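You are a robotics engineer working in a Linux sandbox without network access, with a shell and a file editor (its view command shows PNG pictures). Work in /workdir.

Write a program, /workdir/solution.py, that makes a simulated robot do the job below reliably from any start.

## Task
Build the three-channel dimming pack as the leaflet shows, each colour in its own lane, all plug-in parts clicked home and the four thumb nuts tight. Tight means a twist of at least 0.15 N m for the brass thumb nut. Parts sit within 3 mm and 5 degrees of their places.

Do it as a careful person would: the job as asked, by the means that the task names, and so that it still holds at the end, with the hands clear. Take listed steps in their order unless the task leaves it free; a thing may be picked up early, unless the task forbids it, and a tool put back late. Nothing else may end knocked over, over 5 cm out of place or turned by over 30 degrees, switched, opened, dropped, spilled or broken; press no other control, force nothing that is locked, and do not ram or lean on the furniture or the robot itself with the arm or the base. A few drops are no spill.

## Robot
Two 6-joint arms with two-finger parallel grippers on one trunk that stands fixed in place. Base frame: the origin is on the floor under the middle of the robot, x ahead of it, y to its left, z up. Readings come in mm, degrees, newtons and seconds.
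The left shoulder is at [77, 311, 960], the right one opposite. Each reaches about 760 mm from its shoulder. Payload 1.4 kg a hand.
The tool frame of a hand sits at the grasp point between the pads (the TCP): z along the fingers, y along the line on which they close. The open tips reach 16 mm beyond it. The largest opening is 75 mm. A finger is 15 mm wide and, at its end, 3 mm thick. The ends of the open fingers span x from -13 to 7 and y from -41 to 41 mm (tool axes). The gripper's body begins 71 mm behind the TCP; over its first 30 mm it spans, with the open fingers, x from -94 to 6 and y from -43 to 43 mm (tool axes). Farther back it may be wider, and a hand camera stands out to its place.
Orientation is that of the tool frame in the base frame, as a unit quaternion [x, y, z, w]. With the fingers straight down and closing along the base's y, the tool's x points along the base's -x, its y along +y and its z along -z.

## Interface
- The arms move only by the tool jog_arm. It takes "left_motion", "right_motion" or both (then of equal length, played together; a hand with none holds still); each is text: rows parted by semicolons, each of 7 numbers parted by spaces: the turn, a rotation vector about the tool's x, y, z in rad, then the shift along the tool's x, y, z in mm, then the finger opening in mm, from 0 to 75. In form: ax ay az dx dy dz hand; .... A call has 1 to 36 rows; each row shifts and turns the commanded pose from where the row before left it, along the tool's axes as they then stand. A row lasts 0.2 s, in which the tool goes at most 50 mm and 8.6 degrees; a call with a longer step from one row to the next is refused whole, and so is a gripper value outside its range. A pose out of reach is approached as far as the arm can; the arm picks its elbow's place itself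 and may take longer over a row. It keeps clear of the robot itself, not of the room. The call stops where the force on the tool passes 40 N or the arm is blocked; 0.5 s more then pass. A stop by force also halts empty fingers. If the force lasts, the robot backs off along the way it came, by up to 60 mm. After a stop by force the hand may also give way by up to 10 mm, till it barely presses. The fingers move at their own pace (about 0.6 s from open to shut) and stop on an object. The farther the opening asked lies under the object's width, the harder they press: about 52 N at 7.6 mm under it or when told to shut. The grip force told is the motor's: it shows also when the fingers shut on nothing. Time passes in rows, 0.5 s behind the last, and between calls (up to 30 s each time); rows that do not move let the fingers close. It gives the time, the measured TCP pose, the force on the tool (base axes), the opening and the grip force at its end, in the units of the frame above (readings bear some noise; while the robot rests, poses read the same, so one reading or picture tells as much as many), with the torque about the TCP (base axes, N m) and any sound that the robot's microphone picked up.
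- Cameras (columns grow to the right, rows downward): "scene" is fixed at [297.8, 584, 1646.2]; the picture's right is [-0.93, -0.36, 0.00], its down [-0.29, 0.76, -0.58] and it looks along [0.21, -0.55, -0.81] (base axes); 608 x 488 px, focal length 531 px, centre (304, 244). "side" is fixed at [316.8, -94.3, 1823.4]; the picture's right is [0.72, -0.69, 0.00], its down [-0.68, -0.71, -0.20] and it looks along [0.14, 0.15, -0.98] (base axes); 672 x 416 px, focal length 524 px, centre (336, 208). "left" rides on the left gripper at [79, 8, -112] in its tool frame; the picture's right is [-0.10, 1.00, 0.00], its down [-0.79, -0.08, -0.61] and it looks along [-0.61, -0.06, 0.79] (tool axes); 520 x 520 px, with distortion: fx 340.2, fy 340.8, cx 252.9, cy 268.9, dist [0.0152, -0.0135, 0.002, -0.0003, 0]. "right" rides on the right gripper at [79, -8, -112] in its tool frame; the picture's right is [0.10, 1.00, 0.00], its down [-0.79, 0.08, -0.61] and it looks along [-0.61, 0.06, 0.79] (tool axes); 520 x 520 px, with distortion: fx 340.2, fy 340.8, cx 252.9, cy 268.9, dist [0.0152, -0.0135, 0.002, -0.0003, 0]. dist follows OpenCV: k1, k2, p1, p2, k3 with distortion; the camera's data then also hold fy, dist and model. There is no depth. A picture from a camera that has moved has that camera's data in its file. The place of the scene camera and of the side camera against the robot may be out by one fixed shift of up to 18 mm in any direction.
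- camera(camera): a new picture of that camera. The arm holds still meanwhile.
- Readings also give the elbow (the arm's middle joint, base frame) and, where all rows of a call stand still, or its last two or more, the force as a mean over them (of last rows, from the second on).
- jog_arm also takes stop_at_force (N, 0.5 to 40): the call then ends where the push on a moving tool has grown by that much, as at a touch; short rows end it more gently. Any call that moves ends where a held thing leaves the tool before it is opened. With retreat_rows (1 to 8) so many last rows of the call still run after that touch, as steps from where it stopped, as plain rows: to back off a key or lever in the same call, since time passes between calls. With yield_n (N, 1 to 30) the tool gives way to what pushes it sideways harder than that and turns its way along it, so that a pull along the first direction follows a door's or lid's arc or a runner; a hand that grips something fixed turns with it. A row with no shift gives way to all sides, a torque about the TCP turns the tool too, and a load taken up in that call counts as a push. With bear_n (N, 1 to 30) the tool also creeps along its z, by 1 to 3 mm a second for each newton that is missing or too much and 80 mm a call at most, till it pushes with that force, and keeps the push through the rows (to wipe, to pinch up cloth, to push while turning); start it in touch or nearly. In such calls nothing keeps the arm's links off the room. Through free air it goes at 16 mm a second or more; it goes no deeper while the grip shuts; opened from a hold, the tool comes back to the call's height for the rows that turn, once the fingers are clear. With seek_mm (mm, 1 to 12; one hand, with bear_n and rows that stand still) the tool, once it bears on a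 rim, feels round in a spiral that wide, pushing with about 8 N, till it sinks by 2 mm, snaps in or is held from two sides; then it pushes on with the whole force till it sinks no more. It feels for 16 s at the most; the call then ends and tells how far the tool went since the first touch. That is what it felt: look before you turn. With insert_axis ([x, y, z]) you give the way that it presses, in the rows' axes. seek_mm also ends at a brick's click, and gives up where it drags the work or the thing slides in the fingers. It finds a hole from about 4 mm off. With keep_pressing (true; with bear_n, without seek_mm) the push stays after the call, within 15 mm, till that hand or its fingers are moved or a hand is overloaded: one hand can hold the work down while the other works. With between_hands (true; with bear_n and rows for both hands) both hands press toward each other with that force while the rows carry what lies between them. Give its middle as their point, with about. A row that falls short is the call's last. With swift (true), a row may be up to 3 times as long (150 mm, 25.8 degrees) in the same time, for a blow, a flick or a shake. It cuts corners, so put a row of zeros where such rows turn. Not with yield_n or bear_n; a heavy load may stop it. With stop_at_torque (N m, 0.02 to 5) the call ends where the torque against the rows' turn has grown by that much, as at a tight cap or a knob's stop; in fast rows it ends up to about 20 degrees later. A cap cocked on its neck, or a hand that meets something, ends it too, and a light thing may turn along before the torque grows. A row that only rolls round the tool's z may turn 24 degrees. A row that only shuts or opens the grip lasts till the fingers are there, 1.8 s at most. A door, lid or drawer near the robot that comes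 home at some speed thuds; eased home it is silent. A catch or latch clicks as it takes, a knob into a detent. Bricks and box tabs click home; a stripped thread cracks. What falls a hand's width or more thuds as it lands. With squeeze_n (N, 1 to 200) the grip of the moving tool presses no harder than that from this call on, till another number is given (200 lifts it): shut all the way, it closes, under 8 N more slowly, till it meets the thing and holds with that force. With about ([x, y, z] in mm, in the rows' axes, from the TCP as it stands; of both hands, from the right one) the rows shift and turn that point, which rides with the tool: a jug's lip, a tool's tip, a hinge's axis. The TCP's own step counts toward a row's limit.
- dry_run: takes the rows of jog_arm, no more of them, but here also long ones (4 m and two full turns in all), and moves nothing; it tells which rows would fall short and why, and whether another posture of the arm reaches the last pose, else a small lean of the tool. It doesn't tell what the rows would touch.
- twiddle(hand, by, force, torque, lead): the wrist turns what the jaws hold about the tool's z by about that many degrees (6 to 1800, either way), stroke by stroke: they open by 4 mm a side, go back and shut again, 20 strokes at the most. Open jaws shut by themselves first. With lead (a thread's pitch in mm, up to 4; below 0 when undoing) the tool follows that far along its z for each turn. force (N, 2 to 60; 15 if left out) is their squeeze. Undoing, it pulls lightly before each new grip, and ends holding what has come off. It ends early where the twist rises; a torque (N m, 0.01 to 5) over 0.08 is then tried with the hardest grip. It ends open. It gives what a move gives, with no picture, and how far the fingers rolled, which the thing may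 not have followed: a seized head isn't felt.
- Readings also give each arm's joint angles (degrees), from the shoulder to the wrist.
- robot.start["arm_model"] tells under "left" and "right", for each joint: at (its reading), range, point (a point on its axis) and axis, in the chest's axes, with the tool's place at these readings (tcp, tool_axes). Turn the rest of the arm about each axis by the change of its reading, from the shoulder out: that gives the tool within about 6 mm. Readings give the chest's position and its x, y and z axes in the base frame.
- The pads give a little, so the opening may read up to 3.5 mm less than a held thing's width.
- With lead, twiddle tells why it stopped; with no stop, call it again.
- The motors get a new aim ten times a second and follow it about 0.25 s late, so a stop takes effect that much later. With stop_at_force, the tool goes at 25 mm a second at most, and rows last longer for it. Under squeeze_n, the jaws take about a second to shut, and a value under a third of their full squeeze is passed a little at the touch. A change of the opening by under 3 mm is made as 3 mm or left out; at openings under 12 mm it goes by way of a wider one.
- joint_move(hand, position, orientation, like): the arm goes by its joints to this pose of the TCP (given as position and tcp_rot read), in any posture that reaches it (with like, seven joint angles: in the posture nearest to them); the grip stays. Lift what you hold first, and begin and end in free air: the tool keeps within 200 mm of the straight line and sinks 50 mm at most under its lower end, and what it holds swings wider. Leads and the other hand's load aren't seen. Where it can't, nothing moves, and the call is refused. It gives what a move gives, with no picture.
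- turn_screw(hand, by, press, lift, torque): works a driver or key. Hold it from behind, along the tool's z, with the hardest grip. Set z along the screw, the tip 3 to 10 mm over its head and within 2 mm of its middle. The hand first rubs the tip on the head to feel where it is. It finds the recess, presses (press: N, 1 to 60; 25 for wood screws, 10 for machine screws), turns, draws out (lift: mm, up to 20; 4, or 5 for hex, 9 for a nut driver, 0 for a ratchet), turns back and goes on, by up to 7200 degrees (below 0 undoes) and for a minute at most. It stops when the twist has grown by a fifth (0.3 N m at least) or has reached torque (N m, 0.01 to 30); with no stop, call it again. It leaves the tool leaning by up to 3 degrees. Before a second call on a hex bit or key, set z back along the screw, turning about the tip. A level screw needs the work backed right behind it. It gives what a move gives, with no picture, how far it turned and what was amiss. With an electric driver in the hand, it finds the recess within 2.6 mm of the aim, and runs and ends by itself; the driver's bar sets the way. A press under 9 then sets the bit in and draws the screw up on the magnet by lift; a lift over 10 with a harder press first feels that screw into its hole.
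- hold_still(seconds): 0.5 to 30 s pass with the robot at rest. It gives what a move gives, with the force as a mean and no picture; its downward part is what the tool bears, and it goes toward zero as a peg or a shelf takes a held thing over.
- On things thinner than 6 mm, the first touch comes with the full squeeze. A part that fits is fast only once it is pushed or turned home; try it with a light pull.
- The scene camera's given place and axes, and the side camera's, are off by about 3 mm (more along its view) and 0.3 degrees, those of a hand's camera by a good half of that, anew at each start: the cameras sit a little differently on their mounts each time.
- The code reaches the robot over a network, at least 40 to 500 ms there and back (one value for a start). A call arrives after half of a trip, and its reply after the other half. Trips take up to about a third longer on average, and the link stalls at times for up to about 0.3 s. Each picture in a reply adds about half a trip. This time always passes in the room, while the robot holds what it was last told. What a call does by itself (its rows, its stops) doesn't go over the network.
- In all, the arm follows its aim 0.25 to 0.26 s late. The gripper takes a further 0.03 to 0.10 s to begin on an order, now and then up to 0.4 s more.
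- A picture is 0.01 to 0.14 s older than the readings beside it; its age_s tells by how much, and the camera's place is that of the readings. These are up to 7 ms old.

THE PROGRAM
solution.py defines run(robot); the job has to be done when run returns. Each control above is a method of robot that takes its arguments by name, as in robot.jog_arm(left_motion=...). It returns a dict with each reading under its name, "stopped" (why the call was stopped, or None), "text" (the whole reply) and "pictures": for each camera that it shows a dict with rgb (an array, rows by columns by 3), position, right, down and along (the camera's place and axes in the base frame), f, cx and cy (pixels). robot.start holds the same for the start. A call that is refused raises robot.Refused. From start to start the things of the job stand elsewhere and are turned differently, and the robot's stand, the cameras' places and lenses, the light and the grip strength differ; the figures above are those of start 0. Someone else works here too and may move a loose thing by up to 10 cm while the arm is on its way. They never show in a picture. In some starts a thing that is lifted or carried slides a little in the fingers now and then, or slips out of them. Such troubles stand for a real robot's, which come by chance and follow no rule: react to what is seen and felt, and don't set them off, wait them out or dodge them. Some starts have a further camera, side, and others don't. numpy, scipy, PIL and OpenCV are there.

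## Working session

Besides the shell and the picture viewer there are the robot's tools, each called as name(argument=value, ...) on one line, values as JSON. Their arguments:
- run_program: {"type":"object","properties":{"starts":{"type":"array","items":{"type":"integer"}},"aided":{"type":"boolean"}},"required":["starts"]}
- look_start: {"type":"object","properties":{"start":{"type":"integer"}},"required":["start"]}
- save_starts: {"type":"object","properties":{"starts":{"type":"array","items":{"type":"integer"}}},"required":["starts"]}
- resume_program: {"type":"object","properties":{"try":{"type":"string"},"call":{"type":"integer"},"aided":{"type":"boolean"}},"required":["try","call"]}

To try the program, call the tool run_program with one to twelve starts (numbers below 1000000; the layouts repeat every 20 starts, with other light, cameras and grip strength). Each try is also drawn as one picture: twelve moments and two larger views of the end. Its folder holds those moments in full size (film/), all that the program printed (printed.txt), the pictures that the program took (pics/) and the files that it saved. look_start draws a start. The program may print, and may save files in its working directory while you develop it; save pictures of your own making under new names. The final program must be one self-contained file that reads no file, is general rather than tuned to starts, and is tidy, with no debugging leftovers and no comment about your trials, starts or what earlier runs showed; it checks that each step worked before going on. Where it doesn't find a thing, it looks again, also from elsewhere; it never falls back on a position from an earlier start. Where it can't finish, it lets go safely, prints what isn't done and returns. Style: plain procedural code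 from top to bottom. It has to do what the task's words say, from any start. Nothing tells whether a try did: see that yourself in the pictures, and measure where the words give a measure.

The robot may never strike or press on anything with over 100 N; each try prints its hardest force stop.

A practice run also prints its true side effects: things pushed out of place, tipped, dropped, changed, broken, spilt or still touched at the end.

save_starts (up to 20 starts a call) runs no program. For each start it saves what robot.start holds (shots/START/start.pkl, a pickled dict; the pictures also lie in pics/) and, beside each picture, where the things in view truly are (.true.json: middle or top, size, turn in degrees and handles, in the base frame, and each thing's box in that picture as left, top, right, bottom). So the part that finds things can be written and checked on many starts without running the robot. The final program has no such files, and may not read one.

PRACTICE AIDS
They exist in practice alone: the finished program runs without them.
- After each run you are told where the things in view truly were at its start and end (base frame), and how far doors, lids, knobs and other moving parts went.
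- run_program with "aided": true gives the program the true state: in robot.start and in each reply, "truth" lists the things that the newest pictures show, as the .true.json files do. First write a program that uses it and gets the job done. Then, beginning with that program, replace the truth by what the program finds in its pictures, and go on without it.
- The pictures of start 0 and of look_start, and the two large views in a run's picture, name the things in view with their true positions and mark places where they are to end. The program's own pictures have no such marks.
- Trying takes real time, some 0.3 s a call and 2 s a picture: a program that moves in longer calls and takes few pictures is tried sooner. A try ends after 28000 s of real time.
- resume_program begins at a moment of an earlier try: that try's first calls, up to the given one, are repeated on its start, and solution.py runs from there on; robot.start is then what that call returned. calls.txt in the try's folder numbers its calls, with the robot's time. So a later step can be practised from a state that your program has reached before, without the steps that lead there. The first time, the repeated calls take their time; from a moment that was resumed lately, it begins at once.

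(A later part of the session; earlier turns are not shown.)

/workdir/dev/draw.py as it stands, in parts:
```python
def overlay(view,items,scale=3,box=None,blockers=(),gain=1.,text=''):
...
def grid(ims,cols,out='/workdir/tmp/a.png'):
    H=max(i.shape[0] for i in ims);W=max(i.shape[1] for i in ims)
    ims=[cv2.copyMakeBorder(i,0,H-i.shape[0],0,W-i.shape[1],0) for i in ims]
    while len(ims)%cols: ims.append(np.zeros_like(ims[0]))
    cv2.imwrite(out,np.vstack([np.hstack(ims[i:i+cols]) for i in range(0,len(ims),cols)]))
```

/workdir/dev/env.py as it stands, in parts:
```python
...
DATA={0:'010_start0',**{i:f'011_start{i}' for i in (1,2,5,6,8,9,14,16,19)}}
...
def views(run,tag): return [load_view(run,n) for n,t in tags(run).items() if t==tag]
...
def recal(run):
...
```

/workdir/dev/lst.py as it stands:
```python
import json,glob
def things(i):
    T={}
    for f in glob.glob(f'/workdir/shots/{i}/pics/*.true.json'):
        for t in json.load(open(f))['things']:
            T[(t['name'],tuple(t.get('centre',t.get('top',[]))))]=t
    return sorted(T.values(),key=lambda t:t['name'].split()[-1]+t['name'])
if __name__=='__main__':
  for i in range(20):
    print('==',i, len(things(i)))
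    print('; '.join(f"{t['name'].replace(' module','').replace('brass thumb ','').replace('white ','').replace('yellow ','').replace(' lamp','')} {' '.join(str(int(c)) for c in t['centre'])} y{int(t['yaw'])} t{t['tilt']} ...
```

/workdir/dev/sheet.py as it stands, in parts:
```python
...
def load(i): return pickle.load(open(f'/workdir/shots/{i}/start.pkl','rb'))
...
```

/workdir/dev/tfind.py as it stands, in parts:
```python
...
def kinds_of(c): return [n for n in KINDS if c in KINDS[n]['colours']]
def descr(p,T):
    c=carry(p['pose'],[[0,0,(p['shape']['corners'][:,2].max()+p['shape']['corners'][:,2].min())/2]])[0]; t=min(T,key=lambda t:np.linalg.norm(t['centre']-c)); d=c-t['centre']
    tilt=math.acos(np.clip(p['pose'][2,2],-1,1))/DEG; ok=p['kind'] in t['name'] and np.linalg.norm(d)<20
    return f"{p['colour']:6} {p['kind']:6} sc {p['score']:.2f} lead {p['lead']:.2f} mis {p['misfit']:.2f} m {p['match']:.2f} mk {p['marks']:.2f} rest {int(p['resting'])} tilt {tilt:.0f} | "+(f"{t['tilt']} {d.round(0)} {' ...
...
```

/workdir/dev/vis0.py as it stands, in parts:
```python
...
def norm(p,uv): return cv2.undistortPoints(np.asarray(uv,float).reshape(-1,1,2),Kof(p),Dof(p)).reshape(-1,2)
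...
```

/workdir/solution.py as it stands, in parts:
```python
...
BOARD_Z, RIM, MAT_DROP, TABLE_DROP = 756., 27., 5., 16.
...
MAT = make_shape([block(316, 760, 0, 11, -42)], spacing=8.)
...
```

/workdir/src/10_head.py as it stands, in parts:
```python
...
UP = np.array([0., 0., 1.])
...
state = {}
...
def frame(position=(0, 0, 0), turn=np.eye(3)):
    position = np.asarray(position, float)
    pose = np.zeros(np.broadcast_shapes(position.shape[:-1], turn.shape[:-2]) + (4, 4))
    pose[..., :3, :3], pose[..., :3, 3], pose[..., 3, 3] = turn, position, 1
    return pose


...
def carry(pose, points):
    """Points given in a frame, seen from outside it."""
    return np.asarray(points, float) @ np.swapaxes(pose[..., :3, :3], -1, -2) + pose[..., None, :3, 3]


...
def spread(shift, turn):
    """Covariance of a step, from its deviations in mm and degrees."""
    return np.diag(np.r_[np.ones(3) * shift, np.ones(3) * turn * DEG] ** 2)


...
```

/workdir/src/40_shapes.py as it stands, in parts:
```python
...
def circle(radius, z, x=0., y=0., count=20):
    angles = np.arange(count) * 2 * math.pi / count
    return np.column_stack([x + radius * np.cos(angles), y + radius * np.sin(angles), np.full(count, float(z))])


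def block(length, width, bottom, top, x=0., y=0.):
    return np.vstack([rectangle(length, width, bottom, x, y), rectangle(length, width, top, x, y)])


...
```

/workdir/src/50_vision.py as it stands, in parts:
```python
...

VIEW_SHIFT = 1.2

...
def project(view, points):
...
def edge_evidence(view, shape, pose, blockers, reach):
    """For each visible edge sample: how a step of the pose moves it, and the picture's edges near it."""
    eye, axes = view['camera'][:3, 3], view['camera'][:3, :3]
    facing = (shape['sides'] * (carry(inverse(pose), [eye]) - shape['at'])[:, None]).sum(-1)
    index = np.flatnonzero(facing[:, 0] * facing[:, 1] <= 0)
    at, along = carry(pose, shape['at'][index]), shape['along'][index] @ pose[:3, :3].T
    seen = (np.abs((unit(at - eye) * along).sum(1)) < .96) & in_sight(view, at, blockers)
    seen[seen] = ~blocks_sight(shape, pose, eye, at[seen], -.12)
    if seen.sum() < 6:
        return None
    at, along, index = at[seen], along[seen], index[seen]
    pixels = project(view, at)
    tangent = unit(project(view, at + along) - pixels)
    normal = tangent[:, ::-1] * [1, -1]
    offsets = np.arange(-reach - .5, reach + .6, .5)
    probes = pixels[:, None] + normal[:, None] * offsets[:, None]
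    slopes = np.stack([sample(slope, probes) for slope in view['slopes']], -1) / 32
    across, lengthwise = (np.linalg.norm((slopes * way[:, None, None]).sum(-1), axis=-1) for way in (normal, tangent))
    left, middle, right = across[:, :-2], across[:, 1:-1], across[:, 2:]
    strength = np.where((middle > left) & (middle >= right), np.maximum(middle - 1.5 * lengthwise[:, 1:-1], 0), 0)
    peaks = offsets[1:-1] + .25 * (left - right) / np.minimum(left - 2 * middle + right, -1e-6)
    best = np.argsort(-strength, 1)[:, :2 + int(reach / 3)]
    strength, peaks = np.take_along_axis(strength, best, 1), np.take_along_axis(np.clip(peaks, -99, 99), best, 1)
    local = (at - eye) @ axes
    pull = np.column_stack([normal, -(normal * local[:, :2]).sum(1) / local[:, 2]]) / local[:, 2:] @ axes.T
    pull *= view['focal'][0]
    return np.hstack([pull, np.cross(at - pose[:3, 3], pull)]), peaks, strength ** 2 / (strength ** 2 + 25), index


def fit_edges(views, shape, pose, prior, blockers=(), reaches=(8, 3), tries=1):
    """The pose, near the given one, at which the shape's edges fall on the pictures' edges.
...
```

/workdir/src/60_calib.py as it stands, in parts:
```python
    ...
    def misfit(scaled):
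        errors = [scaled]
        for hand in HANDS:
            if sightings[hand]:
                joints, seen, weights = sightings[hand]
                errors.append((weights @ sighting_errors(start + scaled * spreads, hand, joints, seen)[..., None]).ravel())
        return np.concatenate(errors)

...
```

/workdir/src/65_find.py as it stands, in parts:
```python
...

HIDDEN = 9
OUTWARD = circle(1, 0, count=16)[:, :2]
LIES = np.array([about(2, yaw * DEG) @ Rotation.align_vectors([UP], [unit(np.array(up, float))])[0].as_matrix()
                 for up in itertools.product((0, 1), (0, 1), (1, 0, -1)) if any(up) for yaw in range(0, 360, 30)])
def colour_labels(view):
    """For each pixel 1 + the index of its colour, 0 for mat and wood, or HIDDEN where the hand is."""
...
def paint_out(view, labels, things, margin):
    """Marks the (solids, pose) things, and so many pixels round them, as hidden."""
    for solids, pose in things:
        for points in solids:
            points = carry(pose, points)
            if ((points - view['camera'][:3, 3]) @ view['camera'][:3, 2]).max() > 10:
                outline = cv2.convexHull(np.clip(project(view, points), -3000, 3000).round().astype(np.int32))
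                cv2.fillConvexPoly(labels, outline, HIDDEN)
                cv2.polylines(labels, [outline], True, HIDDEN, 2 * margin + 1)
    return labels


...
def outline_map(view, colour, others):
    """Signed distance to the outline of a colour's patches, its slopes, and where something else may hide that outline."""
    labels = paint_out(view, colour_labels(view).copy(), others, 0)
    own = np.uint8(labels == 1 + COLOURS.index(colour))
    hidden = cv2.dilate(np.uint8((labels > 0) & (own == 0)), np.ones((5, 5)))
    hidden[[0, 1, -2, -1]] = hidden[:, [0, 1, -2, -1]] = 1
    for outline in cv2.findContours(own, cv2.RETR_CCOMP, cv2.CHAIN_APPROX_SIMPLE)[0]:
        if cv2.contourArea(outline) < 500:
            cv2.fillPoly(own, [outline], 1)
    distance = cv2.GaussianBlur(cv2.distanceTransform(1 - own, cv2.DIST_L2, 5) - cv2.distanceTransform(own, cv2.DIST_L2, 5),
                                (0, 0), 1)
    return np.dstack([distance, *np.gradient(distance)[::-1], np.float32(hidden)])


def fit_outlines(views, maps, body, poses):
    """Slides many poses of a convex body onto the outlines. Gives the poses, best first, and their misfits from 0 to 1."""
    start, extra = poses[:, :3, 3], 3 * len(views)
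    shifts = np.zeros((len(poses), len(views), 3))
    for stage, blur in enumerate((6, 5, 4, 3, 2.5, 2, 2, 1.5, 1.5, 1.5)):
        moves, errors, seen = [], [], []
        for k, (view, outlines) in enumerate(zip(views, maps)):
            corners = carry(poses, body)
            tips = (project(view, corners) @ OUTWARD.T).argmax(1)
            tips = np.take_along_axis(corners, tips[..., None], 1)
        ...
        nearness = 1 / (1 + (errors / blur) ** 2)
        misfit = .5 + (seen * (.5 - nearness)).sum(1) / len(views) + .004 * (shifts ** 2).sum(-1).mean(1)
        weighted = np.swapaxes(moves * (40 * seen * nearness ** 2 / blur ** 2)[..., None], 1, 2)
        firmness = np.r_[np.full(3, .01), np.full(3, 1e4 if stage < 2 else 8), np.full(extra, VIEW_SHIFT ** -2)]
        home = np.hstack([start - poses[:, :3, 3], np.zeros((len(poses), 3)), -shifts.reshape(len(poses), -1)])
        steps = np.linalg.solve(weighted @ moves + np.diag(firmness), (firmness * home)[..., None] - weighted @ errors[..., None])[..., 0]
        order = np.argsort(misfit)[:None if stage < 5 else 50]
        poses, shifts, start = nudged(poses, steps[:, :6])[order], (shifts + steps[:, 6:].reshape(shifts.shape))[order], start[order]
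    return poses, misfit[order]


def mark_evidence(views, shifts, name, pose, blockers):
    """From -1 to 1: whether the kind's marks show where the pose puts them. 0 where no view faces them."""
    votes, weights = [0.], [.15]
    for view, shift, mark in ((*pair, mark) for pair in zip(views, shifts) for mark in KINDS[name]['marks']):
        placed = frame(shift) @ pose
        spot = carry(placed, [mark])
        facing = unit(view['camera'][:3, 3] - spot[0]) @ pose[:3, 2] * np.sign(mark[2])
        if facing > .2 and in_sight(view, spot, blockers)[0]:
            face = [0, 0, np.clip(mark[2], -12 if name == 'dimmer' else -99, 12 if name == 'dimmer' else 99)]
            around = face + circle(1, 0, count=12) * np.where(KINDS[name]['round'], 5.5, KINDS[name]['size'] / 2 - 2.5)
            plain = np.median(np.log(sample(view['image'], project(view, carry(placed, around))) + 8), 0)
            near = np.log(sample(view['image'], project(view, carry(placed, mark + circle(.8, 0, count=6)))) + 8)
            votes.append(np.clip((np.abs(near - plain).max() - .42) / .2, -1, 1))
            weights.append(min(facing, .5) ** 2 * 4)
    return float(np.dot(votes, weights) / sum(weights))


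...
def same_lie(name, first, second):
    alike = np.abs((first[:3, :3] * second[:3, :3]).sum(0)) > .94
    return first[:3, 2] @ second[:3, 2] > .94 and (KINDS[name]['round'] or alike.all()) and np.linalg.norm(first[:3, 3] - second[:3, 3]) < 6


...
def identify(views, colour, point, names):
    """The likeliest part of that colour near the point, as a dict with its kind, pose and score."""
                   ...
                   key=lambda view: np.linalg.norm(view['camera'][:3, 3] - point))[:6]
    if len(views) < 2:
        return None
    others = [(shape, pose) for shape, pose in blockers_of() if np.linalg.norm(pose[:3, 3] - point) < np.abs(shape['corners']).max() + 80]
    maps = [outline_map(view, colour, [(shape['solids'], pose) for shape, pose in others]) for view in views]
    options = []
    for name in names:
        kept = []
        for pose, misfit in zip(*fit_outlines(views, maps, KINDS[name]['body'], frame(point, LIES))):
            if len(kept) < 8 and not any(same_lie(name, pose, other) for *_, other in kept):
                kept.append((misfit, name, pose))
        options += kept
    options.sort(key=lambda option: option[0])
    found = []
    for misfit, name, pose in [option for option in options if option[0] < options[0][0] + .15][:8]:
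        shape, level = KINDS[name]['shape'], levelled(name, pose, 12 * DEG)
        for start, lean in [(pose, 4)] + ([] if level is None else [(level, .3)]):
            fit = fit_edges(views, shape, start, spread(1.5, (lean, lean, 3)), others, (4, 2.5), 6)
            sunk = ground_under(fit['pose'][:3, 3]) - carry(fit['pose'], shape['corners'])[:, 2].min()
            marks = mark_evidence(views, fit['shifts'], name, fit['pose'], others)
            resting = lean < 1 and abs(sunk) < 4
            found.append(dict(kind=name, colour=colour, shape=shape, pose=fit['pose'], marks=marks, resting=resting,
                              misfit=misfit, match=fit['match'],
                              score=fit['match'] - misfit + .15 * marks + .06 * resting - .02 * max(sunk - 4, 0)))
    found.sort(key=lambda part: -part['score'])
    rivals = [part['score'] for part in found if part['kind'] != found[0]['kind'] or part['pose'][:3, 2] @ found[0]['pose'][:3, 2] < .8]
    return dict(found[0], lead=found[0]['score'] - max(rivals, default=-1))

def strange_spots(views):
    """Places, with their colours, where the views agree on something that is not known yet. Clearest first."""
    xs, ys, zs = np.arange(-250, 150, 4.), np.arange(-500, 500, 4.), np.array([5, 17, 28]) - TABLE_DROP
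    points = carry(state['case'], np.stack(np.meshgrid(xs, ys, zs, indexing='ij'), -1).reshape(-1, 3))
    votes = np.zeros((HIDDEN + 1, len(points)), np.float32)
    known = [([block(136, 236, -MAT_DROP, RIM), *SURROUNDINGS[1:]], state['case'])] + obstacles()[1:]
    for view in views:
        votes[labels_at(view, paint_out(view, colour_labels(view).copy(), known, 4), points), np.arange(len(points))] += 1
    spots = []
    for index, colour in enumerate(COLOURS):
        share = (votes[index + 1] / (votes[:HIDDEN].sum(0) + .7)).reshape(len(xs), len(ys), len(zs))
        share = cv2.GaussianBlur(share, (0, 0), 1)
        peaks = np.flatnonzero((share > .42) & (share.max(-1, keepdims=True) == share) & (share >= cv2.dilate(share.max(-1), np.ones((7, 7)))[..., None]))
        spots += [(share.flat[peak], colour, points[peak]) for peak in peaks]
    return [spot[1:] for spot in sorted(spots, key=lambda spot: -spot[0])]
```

```bash
cd /workdir/dev; cat > t19.py <<'E'
from env import *
i=int(sys.argv[1]); recal(DATA[i]); P=pickle.load(open(f'../tmp/parts{i}.pkl','rb')); V=views(DATA[i],'survey'); ims=[]
PAL=np.array([(40,40,40),(0,0,255),(0,255,0),(255,0,0),(0,255,255),(255,255,255),0*UP,0*UP,0*UP,(120,0,120)],np.uint8)
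for k in eval(sys.argv[2]):
    v=V[k]; ims.append(overlay(v,[(p['shape'],p['pose']) for p in P],1.8,(0,0,520,300)))
    L=paint_out(v,colour_labels(v).copy(),[([block(136, 236, -MAT_DROP, RIM), *SURROUNDINGS[1:]], state['case'])],4); im=cv2.resize(PAL[L][:300],None,fx=1.8,fy=1.8,interpolation=0)
    o=carry(state['case'],np.vstack([np.linspace(a,b,80) for a,b in zip(MAT[4:],np.roll(MAT[4:],1,0))]))
    for u in project(v,o)*1.8:
        if abs(u).max()<3000: cv2.circle(ims[-1],tuple(u.astype(int)),1,(0,0,255),-1)
    ims.append(im)
grid(ims,2)
E
rm -f ../tmp/a.png; python3 t19.py 0 "[2,22,23]"
```

```text
(no output)
```

View /workdir/tmp/a.png

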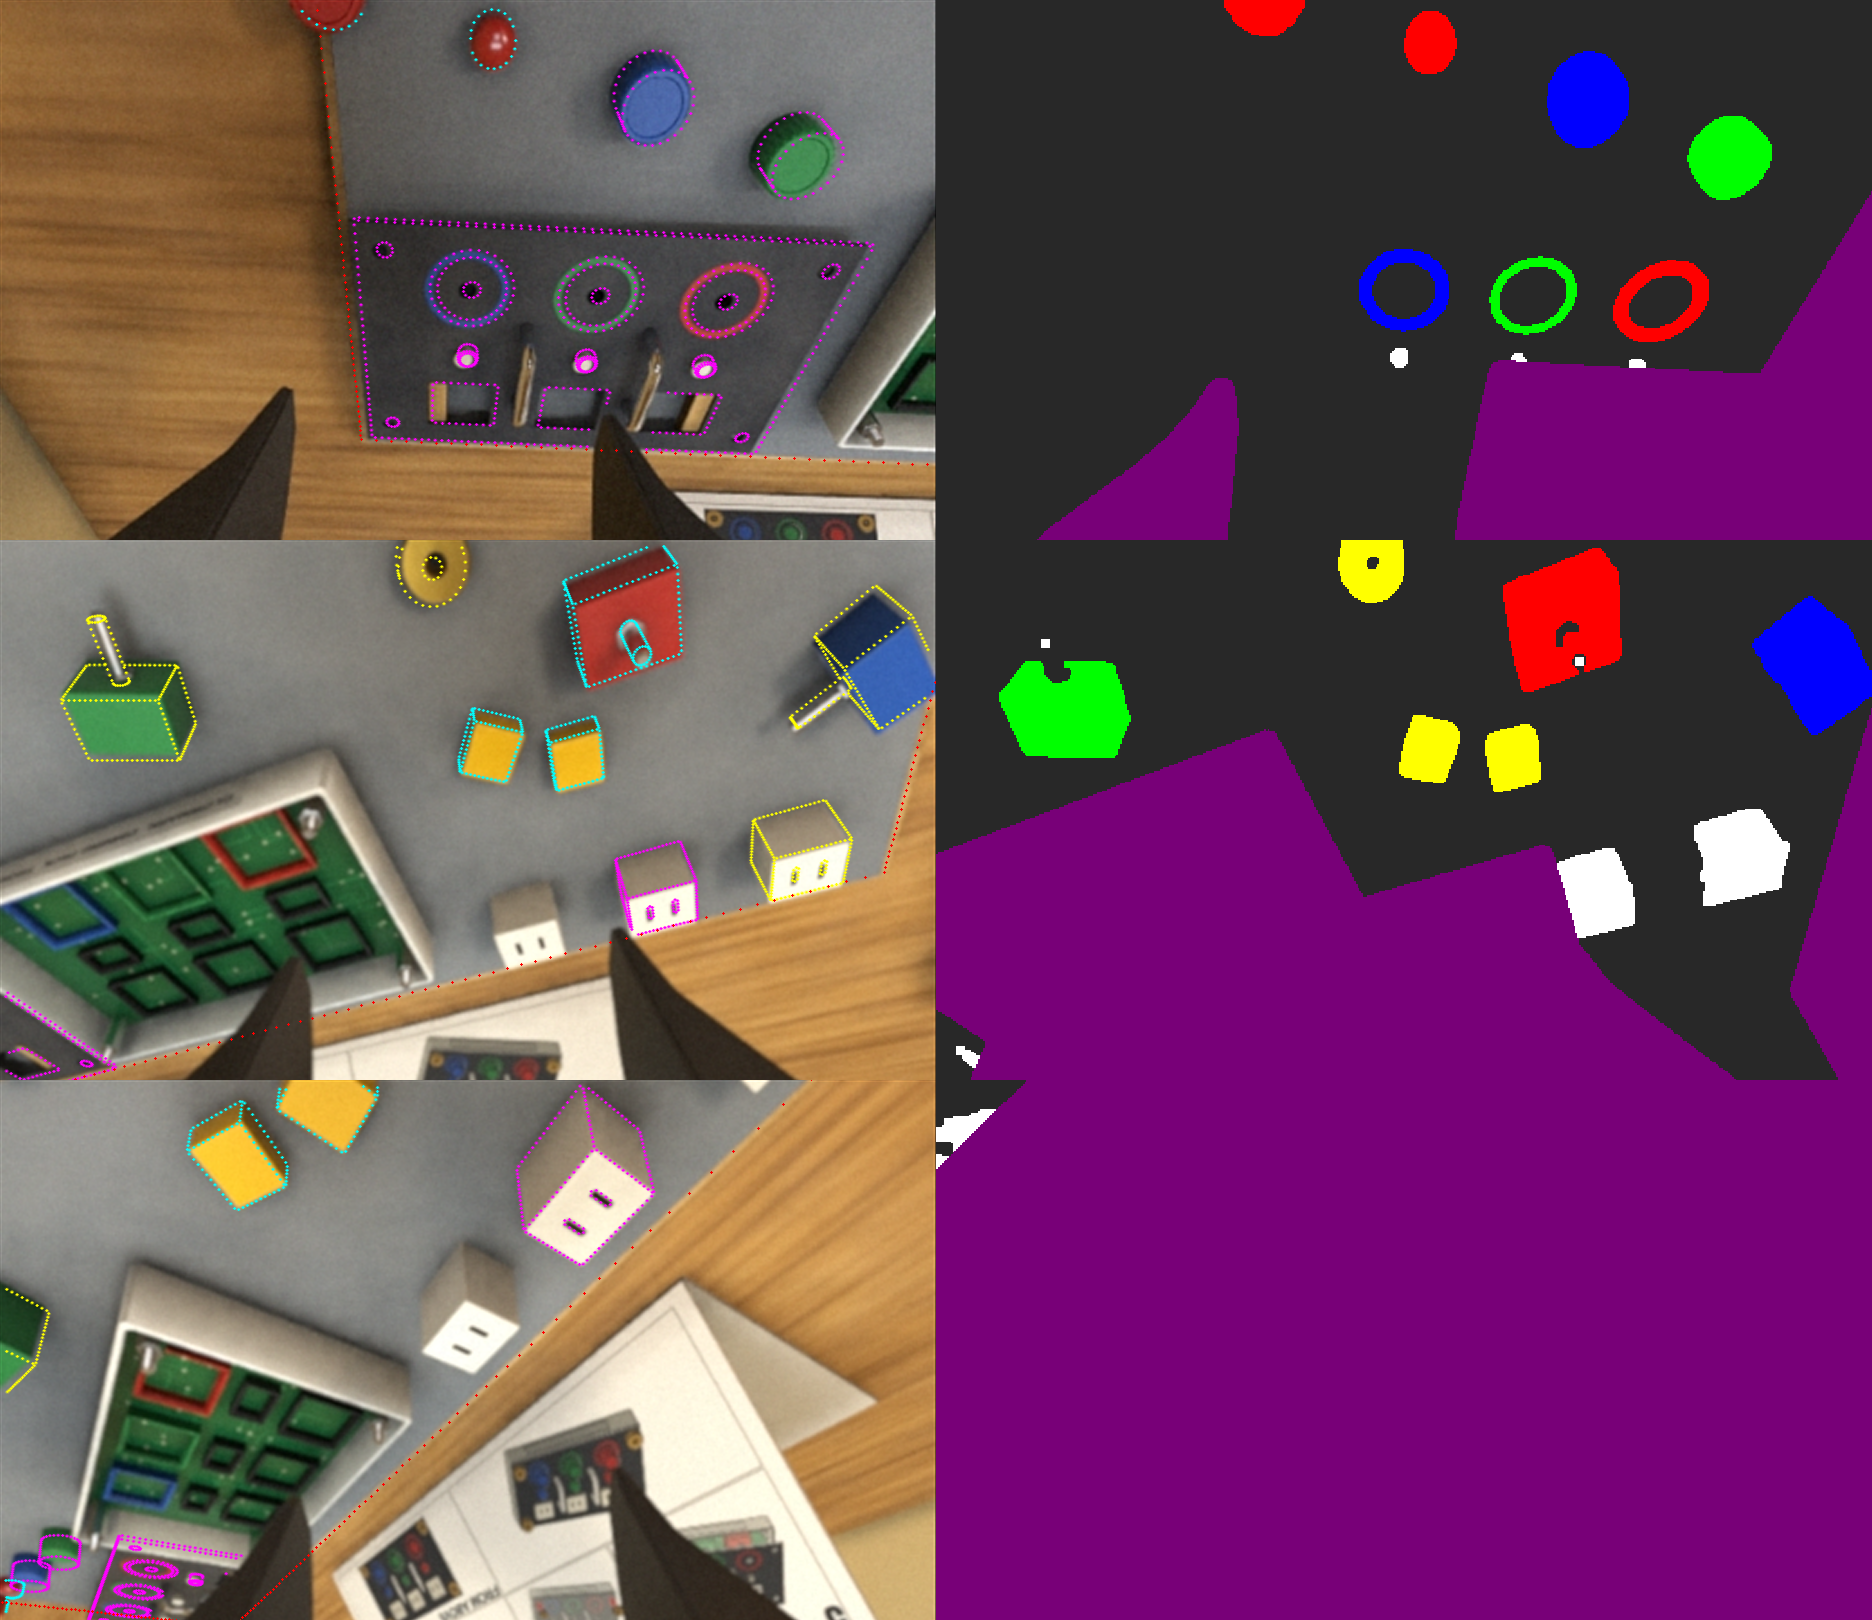

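```bash
cd /workdir; python3 - <<'E'
def sub(f,a,b):
    s=open(f).read(); assert a in s,(f,a); open(f,'w').write(s.replace(a,b))
f='src/65_find.py'
sub(f,"[([block(136, 236, -MAT_DROP, RIM), *SURROUNDINGS[1:]], state['case'])]","[([block(136, 236, -MAT_DROP, RIM)], state['case'])]")
sub(f,"@ view['camera'][:3, 2]).max() > 10","@ view['camera'][:3, 2]).min() > 5")
sub('dev/t19.py',", *SURROUNDINGS[1:]","")
E
cd dev; (python3 tfind.py "[0,1,2,5,6]" > ../tmp/o1 2>&1 &  python3 tfind.py "[8,9,14,16,19]" > ../tmp/o2 2>&1; wait); cat ../tmp/o1 ../tmp/o2 | awk '/==/||/BAD/||NF==2||($4<0.3)||($6<0.06)||(/\?\?/&&!/knob/&&!/blue   lens/)' | cut -c1-120
```

```text
== 0 30
white  outlet sc -0.31 lead 0.18 mis 0.67 m 0.36 mk 0.00 rest 0 tilt 128 | ?? [745.  22. 767.]
white  outlet sc -0.24 lead 0.07 mis 0.62 m 0.38 mk 0.00 rest 0 tilt 142 | ?? [751.  53. 766.]
white  outlet sc -0.25 lead 0.01 mis 0.59 m 0.40 mk 0.00 rest 0 tilt 113 | ?? [756. 119. 759.]
white  outlet sc -0.11 lead 0.03 mis 0.54 m 0.42 mk 0.00 rest 0 tilt 38 | ?? [751. 147. 760.]
white  outlet sc -0.42 lead 0.07 mis 0.69 m 0.21 mk 0.00 rest 1 tilt 180 | ?? [743.  91. 753.]
blue   knob   sc 0.27 lead 0.15 mis 0.45 m 0.72 mk 0.00 rest 0 tilt 6 | ?? [ 505. -256.  763.]
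white  outlet sc -0.23 lead 0.10 mis 0.60 m 0.22 mk 0.60 rest 1 tilt 0 | ?? [740. -43. 753.]
white  outlet sc -0.38 lead 0.07 mis 0.64 m 0.20 mk 0.56 rest 0 tilt 52 | ?? [ 742. -133.  761.]
yellow nut    sc 0.27 lead 0.28 mis 0.42 m 0.55 mk 0.98 rest 0 tilt 7 | 0 [ 2. -6. -2.] 
yellow nut    sc 0.11 lead 0.01 mis 0.46 m 0.46 mk 0.35 rest 1 tilt 90 | 90 [ 2.  0. -1.] 
yellow nut    sc 0.29 lead 0.24 mis 0.39 m 0.55 mk 0.84 rest 0 tilt 0 | 0 [ 1. -3. -4.] 
white  outlet sc -0.33 lead 0.02 mis 0.57 m 0.29 mk 0.00 rest 0 tilt 89 | ?? [ 694. -104.  761.]
white  outlet sc -1.17 lead 0.01 mis 0.65 m 0.13 mk 0.00 rest 0 tilt 154 | ?? [704. 270. 735.]
white  outlet sc -0.44 lead 0.02 mis 0.58 m 0.33 mk -0.34 rest 0 tilt 50 | ?? [711. 204. 754.]
white  outlet sc -0.58 lead 0.17 mis 0.53 m 0.59 mk 0.00 rest 0 tilt 138 | ?? [702. -75. 736.]
white  outlet sc -0.62 lead 0.00 mis 0.58 m 0.33 mk 0.00 rest 0 tilt 120 | ?? [722. 190. 742.]
21 13.908015966415405
== 1 30
white  outlet sc -0.25 lead 0.07 mis 0.64 m 0.39 mk 0.00 rest 0 tilt 130 | ?? [617. 137. 777.]
white  outlet sc -0.41 lead 0.05 mis 0.55 m 0.45 mk 0.00 rest 0 tilt 136 | ?? [ 552. -114.  756.]
white  outlet sc -1.01 lead 0.15 mis 0.81 m 0.04 mk 0.00 rest 0 tilt 143 | ?? [310. 231. 756.]
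white  outlet sc -0.77 lead 0.03 mis 0.55 m 0.44 mk 0.00 rest 0 tilt 138 | ?? [ 568. -101.  736.]
white  outlet sc -0.60 lead 0.01 mis 0.69 m 0.09 mk 0.00 rest 0 tilt 86 | ?? [213. 420. 772.]
white  outlet sc -0.35 lead 0.07 mis 0.65 m 0.29 mk 0.00 rest 0 tilt 124 | ?? [ 235. -501.  776.]
white  outlet sc -0.17 lead 0.19 mis 0.54 m 0.37 mk 0.00 rest 0 tilt 156 | ?? [222. 504. 761.]
white  outlet sc -0.30 lead 0.04 mis 0.64 m 0.34 mk 0.00 rest 0 tilt 156 | ?? [220. 486. 770.]
white  outlet sc -0.55 lead 0.04 mis 0.69 m 0.14 mk 0.00 rest 0 tilt 94 | ?? [216. 385. 773.]
white  outlet sc -0.54 lead 0.03 mis 0.65 m 0.11 mk 0.00 rest 0 tilt 141 | ?? [215. 272. 761.]
white  outlet sc -0.86 lead 0.12 mis 0.79 m 0.03 mk -0.49 rest 0 tilt 60 | ?? [320. 213. 773.]
blue   lens   sc -0.35 lead 0.41 mis 0.58 m 0.30 mk 0.00 rest 0 tilt 90 | ?? [215. 372. 741.]
white  outlet sc -1.15 lead 0.08 mis 0.82 m 0.03 mk 0.00 rest 0 tilt 133 | ?? [304. 278. 755.]
white  outlet sc -0.72 lead 0.00 mis 0.62 m 0.40 mk 0.00 rest 0 tilt 151 | ?? [560. -52. 743.]
white  outlet sc -0.57 lead 0.01 mis 0.75 m 0.17 mk 0.00 rest 0 tilt 83 | ?? [211. 112. 770.]
white  outlet sc -0.44 lead 0.07 mis 0.67 m 0.18 mk 0.00 rest 1 tilt 90 | ?? [221. 254. 756.]
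white  outlet sc -0.46 lead 0.06 mis 0.64 m 0.15 mk 0.87 rest 0 tilt 79 | ?? [213. 292. 755.]
20 13.390416145324707
== 2 30
white  outlet sc -0.21 lead 0.01 mis 0.56 m 0.34 mk 0.00 rest 0 tilt 124 | ?? [684. -25. 763.]
white  outlet sc -0.33 lead 0.04 mis 0.69 m 0.38 mk 0.00 rest 0 tilt 138 | ?? [ 686. -169.  758.]
white  outlet sc -0.28 lead 0.04 mis 0.59 m 0.43 mk 0.00 rest 0 tilt 134 | ?? [ 688. -335.  754.]
white  outlet sc -0.28 lead 0.04 mis 0.61 m 0.33 mk 0.00 rest 0 tilt 137 | ?? [ 686. -114.  761.]
white  outlet sc -0.40 lead 0.03 mis 0.70 m 0.25 mk 0.84 rest 0 tilt 140 | ?? [694.  41. 758.]
white  outlet sc -0.40 lead 0.02 mis 0.71 m 0.31 mk 0.00 rest 0 tilt 99 | ?? [686.  28. 762.]
white  outlet sc -0.38 lead 0.06 mis 0.61 m 0.26 mk 0.96 rest 0 tilt 39 | ?? [ 688. -213.  748.]
white  outlet sc -0.45 lead 0.07 mis 0.60 m 0.25 mk 0.64 rest 0 tilt 51 | ?? [ 686. -230.  753.]
white  outlet sc -0.55 lead 0.00 mis 0.55 m 0.26 mk 0.81 rest 0 tilt 90 | ?? [ 699. -258.  739.]
yellow nut    sc 0.22 lead 0.25 mis 0.40 m 0.51 mk 0.73 rest 0 tilt 6 | 0 [-8. -2.  0.] 
white  outlet sc -0.21 lead 0.20 mis 0.58 m 0.37 mk 0.00 rest 0 tilt 89 | 0 [-8. -2.  1.] BADTILT
yellow nut    sc 0.24 lead 0.09 mis 0.20 m 0.41 mk 0.23 rest 0 tilt 38 | 35 [-8. -2. -3.] 
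red    lens   sc 0.02 lead 0.03 mis 0.50 m 0.53 mk 0.00 rest 0 tilt 62 | ?? [ 689. -223.  768.]
blue   lens   sc 0.09 lead 0.07 mis 0.46 m 0.55 mk 0.00 rest 0 tilt 7 | ?? [ 686. -286.  776.]
green  lens   sc 0.34 lead 0.02 mis 0.34 m 0.68 mk 0.00 rest 0 tilt 12 | ?? [ 690. -256.  772.]
white  outlet sc -0.59 lead 0.02 mis 0.74 m 0.15 mk 0.00 rest 0 tilt 144 | ?? [293. -10. 766.]
blue   knob   sc -0.38 lead 0.02 mis 0.63 m 0.36 mk 0.00 rest 0 tilt 90 | ?? [412. 288. 744.]
white  outlet sc -0.56 lead 0.06 mis 0.76 m 0.19 mk 0.00 rest 0 tilt 93 | ?? [ 288. -134.  773.]
white  outlet sc -0.66 lead 0.01 mis 0.72 m 0.06 mk 0.00 rest 0 tilt 133 | ?? [288.  27. 770.]
white  outlet sc -0.72 lead 0.07 mis 0.85 m 0.13 mk 0.00 rest 0 tilt 160 | ?? [291. -60. 776.]
white  outlet sc -0.77 lead 0.01 mis 0.81 m 0.04 mk 0.00 rest 0 tilt 133 | ?? [293. -96. 769.]
20 13.978791952133179
== 5 30
yellow fuse   sc 0.27 lead 0.11 mis 0.36 m 0.57 mk 0.00 rest 1 tilt 89 | 90 [ 1.  2. -2.] 
yellow nut    sc 0.07 lead 0.09 mis 0.39 m 0.36 mk 0.65 rest 0 tilt 18 | 0 [ 2.  0. -1.] BADTILT
yellow nut    sc 0.34 lead 0.23 mis 0.29 m 0.48 mk 0.97 rest 0 tilt 11 | 0 [3. 1. 1.] BADTILT
yellow fuse   sc 0.29 lead 0.00 mis 0.30 m 0.64 mk -0.33 rest 0 tilt 89 | 90 [2. 3. 0.] 
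white  outlet sc -0.11 lead 0.01 mis 0.49 m 0.37 mk 0.00 rest 0 tilt 102 | 0 [-1.  4.  6.] BADTILT
white  outlet sc -0.77 lead 0.01 mis 0.72 m 0.14 mk 0.00 rest 0 tilt 51 | ?? [544.  26. 759.]
white  outlet sc -0.77 lead 0.21 mis 0.60 m 0.50 mk 0.00 rest 0 tilt 67 | ?? [552.   7. 733.]
white  outlet sc -0.42 lead 0.05 mis 0.72 m 0.30 mk 0.00 rest 0 tilt 141 | ?? [195. -35. 762.]
white  outlet sc -0.30 lead 0.18 mis 0.70 m 0.41 mk 0.00 rest 0 tilt 131 | ?? [ 602. -216.  759.]
white  outlet sc -1.10 lead 0.09 mis 0.77 m 0.23 mk 0.00 rest 0 tilt 60 | ?? [549.  62. 739.]
white  outlet sc -0.32 lead 0.02 mis 0.70 m 0.38 mk 0.00 rest 0 tilt 109 | ?? [192.  89. 764.]
white  outlet sc -0.35 lead 0.11 mis 0.68 m 0.33 mk 0.00 rest 0 tilt 137 | ?? [ 599. -250.  764.]
white  outlet sc -0.61 lead 0.08 mis 0.79 m 0.18 mk 0.00 rest 0 tilt 135 | ?? [ 592. -140.  772.]
white  outlet sc -0.68 lead 0.02 mis 0.87 m 0.20 mk 0.00 rest 0 tilt 60 | ?? [ 590. -119.  771.]
white  outlet sc -0.57 lead 0.01 mis 0.79 m 0.21 mk 0.00 rest 0 tilt 115 | ?? [599.  17. 774.]
white  outlet sc -0.57 lead 0.01 mis 0.80 m 0.24 mk -0.07 rest 0 tilt 57 | ?? [601. -47. 772.]
white  outlet sc -0.94 lead 0.01 mis 0.62 m 0.39 mk 0.00 rest 0 tilt 127 | ?? [ 556. -154.  732.]
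white  outlet sc -0.46 lead 0.04 mis 0.72 m 0.26 mk 0.00 rest 0 tilt 141 | ?? [200. 163. 767.]
18 13.00323748588562
== 6 30
white  outlet sc -0.45 lead 0.02 mis 0.71 m 0.26 mk 0.00 rest 0 tilt 122 | ?? [659. -77. 763.]
white  outlet sc -0.39 lead 0.05 mis 0.66 m 0.31 mk 0.00 rest 0 tilt 141 | ?? [663. -26. 760.]
white  outlet sc -0.33 lead 0.03 mis 0.66 m 0.33 mk 0.00 rest 0 tilt 137 | ?? [662.  58. 761.]
white  outlet sc 0.23 lead 0.10 mis 0.44 m 0.51 mk 0.66 rest 1 tilt 0 | 0 [10. -2.  0.] 
yellow fuse   sc 0.28 lead 0.01 mis 0.29 m 0.64 mk -0.88 rest 1 tilt 90 | 90 [ 9. -1. -3.] 
white  outlet sc -0.32 lead 0.03 mis 0.61 m 0.28 mk 0.00 rest 0 tilt 139 | ?? [ 659. -232.  759.]
white  outlet sc -0.24 lead 0.16 mis 0.56 m 0.25 mk 0.51 rest 0 tilt 79 | ?? [ 655. -124.  768.]
white  outlet sc -0.34 lead 0.05 mis 0.58 m 0.33 mk 0.55 rest 0 tilt 42 | ?? [ 667. -210.  751.]
yellow nut    sc 0.37 lead 0.28 mis 0.36 m 0.58 mk 0.98 rest 0 tilt 8 | 0 [10. -2. -1.] BADTILT
yellow fuse   sc 0.27 lead 0.03 mis 0.30 m 0.51 mk 0.00 rest 1 tilt 179 | 0 [10. -2. -2.] BADTILT
red    lens   sc 0.51 lead 0.01 mis 0.21 m 0.72 mk 0.00 rest 0 tilt 3 | 0 [ 4. -7. -0.] 
white  outlet sc -0.15 lead 0.07 mis 0.52 m 0.29 mk 0.59 rest 0 tilt 51 | ?? [ 660. -165.  761.]
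yellow nut    sc 0.23 lead 0.36 mis 0.41 m 0.49 mk 0.98 rest 0 tilt 4 | 0 [10.  0. -3.] 
white  outlet sc -0.96 lead 0.12 mis 0.67 m 0.05 mk 0.00 rest 0 tilt 90 | ?? [585. 168. 747.]
white  outlet sc -0.68 lead 0.02 mis 0.75 m 0.07 mk 0.00 rest 0 tilt 125 | ?? [265. -43. 777.]
white  outlet sc -0.45 lead 0.03 mis 0.72 m 0.28 mk 0.00 rest 0 tilt 119 | ?? [255.  -1. 770.]
20 12.99852967262268
  out[tuple(slice1)] = (f[tuple(slice4)] - f[tuple(slice2)]) / (2. * ax_dx)
  out[tuple(slice1)] = (f[tuple(slice2)] - f[tuple(slice3)]) / dx_0
  out[tuple(slice1)] = (f[tuple(slice2)] - f[tuple(slice3)]) / dx_n
== 8 30
white  outlet sc -0.45 lead 0.00 mis 0.62 m 0.33 mk 0.00 rest 0 tilt 100 | ?? [ 650. -100.  752.]
white  outlet sc -0.30 lead 0.02 mis 0.57 m 0.34 mk 0.00 rest 0 tilt 119 | ?? [ 648. -252.  759.]
white  outlet sc -0.39 lead 0.04 mis 0.64 m 0.34 mk 0.00 rest 0 tilt 139 | ?? [646. 119. 757.]
white  outlet sc -0.31 lead 0.01 mis 0.57 m 0.35 mk 0.00 rest 0 tilt 140 | ?? [653.  35. 753.]
white  outlet sc -0.51 lead 0.01 mis 0.66 m 0.26 mk 0.00 rest 0 tilt 138 | ?? [650. -30. 752.]
yellow fuse   sc 0.29 lead 0.02 mis 0.36 m 0.59 mk 0.00 rest 1 tilt 90 | 90 [-3.  7. -3.] 
yellow nut    sc 0.27 lead 0.23 mis 0.36 m 0.49 mk 0.98 rest 0 tilt 10 | 0 [-1.  3. -3.] BADTILT
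red    dimmer sc 0.20 lead 0.43 mis 0.34 m 0.41 mk 0.51 rest 1 tilt 1 | 0 [-2.  5. -2.] 
blue   dimmer sc 0.22 lead 0.23 mis 0.34 m 0.56 mk 0.00 rest 0 tilt 88 | 88 [-1.  6. -1.] 
yellow nut    sc 0.29 lead 0.13 mis 0.33 m 0.52 mk 0.71 rest 0 tilt 2 | 0 [-1.  4. -3.] 
white  outlet sc -0.39 lead 0.06 mis 0.60 m 0.10 mk 0.32 rest 1 tilt 90 | ?? [ 640. -165.  753.]
white  outlet sc -0.28 lead 0.02 mis 0.60 m 0.26 mk 0.00 rest 1 tilt 179 | 0 [ 5. 10. -1.] BADTILT
white  outlet sc -0.34 lead 0.01 mis 0.70 m 0.36 mk 0.00 rest 0 tilt 73 | ?? [240. -30. 763.]
white  outlet sc -0.46 lead 0.05 mis 0.70 m 0.24 mk 0.00 rest 0 tilt 122 | ?? [241.  81. 764.]
red    knob   sc -0.19 lead 0.01 mis 0.48 m 0.28 mk 0.00 rest 0 tilt 58 | ?? [ 645. -147.  772.]
Traceback (most recent call last):
```

```bash
cd /workdir; python3 - <<'E'
def sub(f,a,b):
    s=open(f).read(); assert a in s,(f,a); open(f,'w').write(s.replace(a,b))
f='src/65_find.py'
sub(f,"np.arange(-250, 150, 4.)","np.arange(-236, 137, 4.)")
sub(f,'''    distance = cv2.GaussianBlur(cv2.distanceTransform(1 - own, cv2.DIST_L2, 5) - cv2.distanceTransform(own, cv2.DIST_L2, 5),
                                (0, 0), 1)
''','''    outside, inside = (np.minimum(cv2.distanceTransform(mask, cv2.DIST_L2, 5), 99) for mask in (1 - own, own))
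    distance = cv2.GaussianBlur(outside - inside + own - .5 + BLEED[colour], (0, 0), 1)
''')
sub(f,"HIDDEN = 9\n","HIDDEN = 9\nBLEED = dict(red=0., green=0., blue=0., yellow=0., white=0.)\n")
sub(f,"Gives the poses, best first, and their misfits from 0 to 1.","Gives poses, each view's shifts and misfits, best first.")
sub(f,"    return poses, misfit[order]\n","    state['dbg'] = (seen * nearness * errors).sum(1)[order][0] / (seen * nearness).sum(1)[order][0]\n    return poses, shifts, misfit[order]\n")
sub(f,'''        for pose, misfit in zip(*fit_outlines(views, maps, KINDS[name]['body'], frame(point, LIES))):
            if len(kept) < 8 and not any(same_lie(name, pose, other) for *_, other in kept):
                kept.append((misfit, name, pose))
''','''        for pose, shifts, misfit in zip(*fit_outlines(views, maps, KINDS[name]['body'], frame(point, LIES))):
            if len(kept) < 8 and not any(same_lie(name, pose, other) for *_, other in kept):
                kept.append((misfit, name, shifts, pose))
        state['dbg', name] = state['dbg']
''')
sub(f,"for misfit, name, pose in [option","for misfit, name, shifts, pose in [option")
sub(f,"fit = fit_edges(views, shape, start, spread(1.5, (lean, lean, 3)), others, (4, 2.5), 6)","fit = fit_edges(shifted(views, shifts), shape, start, spread(1, (lean, lean, 3)), others, (3, 2.5), 6)")
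sub(f,"mark_evidence(views, fit['shifts'], name, fit['pose'], others)","mark_evidence(shifted(views, shifts + fit['shifts']), name, fit['pose'], others)")
sub(f,"def mark_evidence(views, shifts, name, pose, blockers):","def mark_evidence(views, name, pose, blockers):")
sub(f,'''    for view, shift, mark in ((*pair, mark) for pair in zip(views, shifts) for mark in KINDS[name]['marks']):
        placed = frame(shift) @ pose
        spot = carry(placed, [mark])
''','''    for view, mark in itertools.product(views, KINDS[name]['marks']):
        spot = carry(pose, [mark])
''')
s=open(f).read().replace("carry(placed, ","carry(pose, "); s=s.replace("def mark_evidence",'''def shifted(views, shifts):
    return [dict(view, camera=frame(-shift) @ view['camera'], tool=frame(-shift) @ view['tool']) for view, shift in zip(views, shifts)]


def mark_evidence'''); open(f,'w').write(s)
sub('src/50_vision.py',"VIEW_SHIFT = 1.2","VIEW_SHIFT = 1.6")
E
cat > dev/tclose.py <<'E'
from tfind import *
R=[]
for i in eval(sys.argv[1]):
    recal(DATA[i]); T=things(i); t0=time.time(); V0=views(DATA[i],'survey')
    state['parts']=[dict(kind='plate',shape=PLATE,pose=state['case']@frame([27,-262,4]))]; S=strange_spots(V0)
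    off=np.r_[state['parts'][0]['pose'][:2,3]-T[15]['centre'][:2],0]
    for k,t in enumerate(T[:15]):
        V=views(DATA[i],f'part {k}'); colour='yellow' if 'brass' in t['name'] else t['name'].split()[0]
        near=[p for c,p in S if c==colour and np.linalg.norm(p-t['centre']-off)<25]
        if not near: print(i,k,t['name'],'no spot')
        r=identify(V,colour,near[0] if near else t['centre']+off,kinds_of(colour))
        print(i,k,descr(r,T) if r else None,'bias %.2f'%state['dbg',r['kind']] if r else '')
        if r: R.append((i,k,r))
pickle.dump(R,open(f'../tmp/close{sys.argv[2]}.pkl','wb'))
E
cd dev; (python3 tclose.py "[0,1,2,5,6]" a > ../tmp/o1 2>&1 &  python3 tclose.py "[8,9,14,16,19]" b > ../tmp/o2 2>&1; wait); cat ../tmp/o1 ../tmp/o2 | awk '/BAD/||/\?\?/||/no spot/||/None/||($6<0.4)||($8<0.08)' | cut -c1-130; cat ../tmp/o1 ../tmp/o2 | awk '/bias/{k=$3" "$4; n[k]++; b[k]+=$NF; m[k]+=$10; e[k]+=$12} END{for(k in n) print k,n[k],b[k]/n[k],m[k]/n[k],e[k]/n[k]}'
```

```text
0 0 yellow fuse   sc 0.71 lead 0.05 mis 0.19 m 0.79 mk 0.31 rest 1 tilt 91 | 90 [ 1. -4. -2.]  bias 0.21
0 4 red    lens   sc 0.50 lead 0.03 mis 0.36 m 0.86 mk 0.00 rest 0 tilt 1 | 0 [-4. -5.  2.]  bias -0.38
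1 1 yellow fuse   sc 0.60 lead 0.02 mis 0.18 m 0.70 mk 0.11 rest 1 tilt 91 | 90 [14. -7. -0.]  bias 0.06
1 5 blue   dimmer sc 0.24 lead 0.28 mis 0.46 m 0.57 mk 0.87 rest 0 tilt 90 | 90 [16. -1.  1.]  bias -0.09
1 8 white  outlet sc 0.44 lead 0.02 mis 0.39 m 0.72 mk 0.33 rest 1 tilt 0 | 0 [13. -3.  1.]  bias 0.05
1 9 white  outlet sc -0.28 lead 0.20 mis 0.64 m 0.36 mk 0.00 rest 0 tilt 163 | ?? [531. 255. 774.] bias 0.23
1 10 None 
1 11 None 
1 12 None 
1 13 None 
1 14 None 
2 8 white  outlet sc 0.50 lead 0.05 mis 0.27 m 0.66 mk 0.33 rest 1 tilt 0 | 0 [-8. -1.  1.]  bias 0.04
2 9 white  outlet sc -0.12 lead 0.09 mis 0.57 m 0.39 mk 0.00 rest 1 tilt 180 | 0 [-7.  2.  0.] BADTILT bias 0.19
5 5 blue   dimmer sc 0.37 lead 0.26 mis 0.30 m 0.68 mk 0.00 rest 0 tilt 122 | 123 [ 1.  3. -2.]  bias 0.27
5 10 white  outlet sc 0.11 lead 0.04 mis 0.48 m 0.59 mk 0.00 rest 0 tilt 180 | 0 [2. 4. 5.] BADTILT bias 0.02
5 13 yellow nut    sc -0.45 lead 0.10 mis 0.65 m 0.30 mk -0.32 rest 0 tilt 4 | 0 [-1. -7. -6.]  bias 0.05
6 1 yellow fuse   sc 0.60 lead 0.04 mis 0.15 m 0.80 mk -0.66 rest 1 tilt 90 | 90 [ 9. -1. -4.]  bias 0.30
6 5 blue   dimmer sc 0.35 lead 0.25 mis 0.36 m 0.65 mk 0.00 rest 1 tilt 90 | 90 [ 8. -1. -0.]  bias 0.19
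8 10 white  outlet sc -0.54 lead 0.04 mis 0.64 m 0.33 mk -0.48 rest 0 tilt 46 | 0 [ 6. 12. -3.] BADTILT bias -0.05
9 0 yellow fuse   sc 0.33 lead 0.18 mis 0.41 m 0.66 mk 0.56 rest 0 tilt 92 | 90 [-6.  4. -0.]  bias -0.09
9 8 white  outlet sc -0.03 lead 0.19 mis 0.57 m 0.47 mk 0.00 rest 1 tilt 90 | 90 [-9.  4.  3.]  bias 0.32
9 12 yellow nut    sc 0.09 lead 0.23 mis 0.42 m 0.48 mk 0.22 rest 0 tilt 50 | 49 [-2. -1. -3.]  bias -0.01
14 8 white  outlet sc -0.57 lead 0.03 mis 0.64 m 0.15 mk 0.00 rest 0 tilt 145 | 0 [ 5. 10.  0.] BADTILT bias 0.06
14 9 white  outlet sc 0.07 lead 0.29 mis 0.46 m 0.43 mk 0.72 rest 0 tilt 11 | 0 [ 0.  3. -0.] BADTILT bias -0.05
16 0 yellow fuse   sc 0.30 lead 0.29 mis 0.29 m 0.70 mk -0.77 rest 0 tilt 90 | 90 [-5.  5.  2.]  bias -0.38
16 1 yellow fuse   sc 0.68 lead 0.05 mis 0.11 m 0.83 mk -0.60 rest 1 tilt 89 | 90 [-3.  1. -1.]  bias 0.10
16 5 blue   dimmer sc -0.26 lead 0.01 mis 0.61 m 0.47 mk -0.80 rest 0 tilt 81 | 81 [-5.  6. -0.]  bias 0.19
16 7 red    dimmer sc -0.47 lead 0.03 mis 0.65 m 0.19 mk 0.00 rest 0 tilt 128 | 0 [ -9.   5. -11.] BADTILT bias -0.03
16 8 white outlet module no spot
19 1 yellow fuse   sc 0.09 lead 0.01 mis 0.39 m 0.55 mk -0.89 rest 1 tilt 90 | 90 [ 1. -6.  0.]  bias 0.04
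19 8 white outlet module no spot
19 11 yellow nut    sc 0.05 lead 0.11 mis 0.42 m 0.43 mk 0.22 rest 0 tilt 23 | 29 [ 0.  0. -2.]  bias -0.05
19 14 yellow nut    sc 0.29 lead 0.21 mis 0.34 m 0.53 mk 0.32 rest 1 tilt 0 | 0 [ 2. -4. -1.]  bias 0.04
red dimmer 10 -0.095 0.223 0.683
yellow fuse 30 0.0766667 0.197333 0.791
red lens 10 -0.343 0.162 0.934
blue dimmer 10 0.074 0.261 0.707
green dimmer 10 0.019 0.133 0.721
yellow nut 36 0.128333 0.228889 0.663889
white outlet 29 0.0234483 0.318966 0.75
green lens 10 -0.019 0.077 0.935
```

```bash
cd /workdir/dev; cat > t20.py <<'E'
from env import *
R={(i,k):r for s in 'ab' for i,k,r in pickle.load(open(f'../tmp/close{s}.pkl','rb'))}; ims=[]
PAL=np.array([(40,40,40),(0,0,255),(0,255,0),(255,0,0),(0,255,255),(255,255,255),0*UP,0*UP,0*UP,(120,0,120)],np.uint8)
for i,k in eval(sys.argv[1]):
    recal(DATA[i]); r=R[i,k]
    for v in views(DATA[i],f'part {k}'):
        ims.append(overlay(v,[(r['shape'],r['pose'])],2,70,text=f'{i} {k}')); w=dict(v,rgb=PAL[colour_labels(v)][:,:,::-1]); ims.append(overlay(w,[(r['shape'],r['pose'])],2,70))
grid(ims,6)
E
rm -f ../tmp/a.png; python3 t20.py "[(2,9),(8,10),(14,8),(16,7),(9,8),(16,1)]"
```

```text
(no output)
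```

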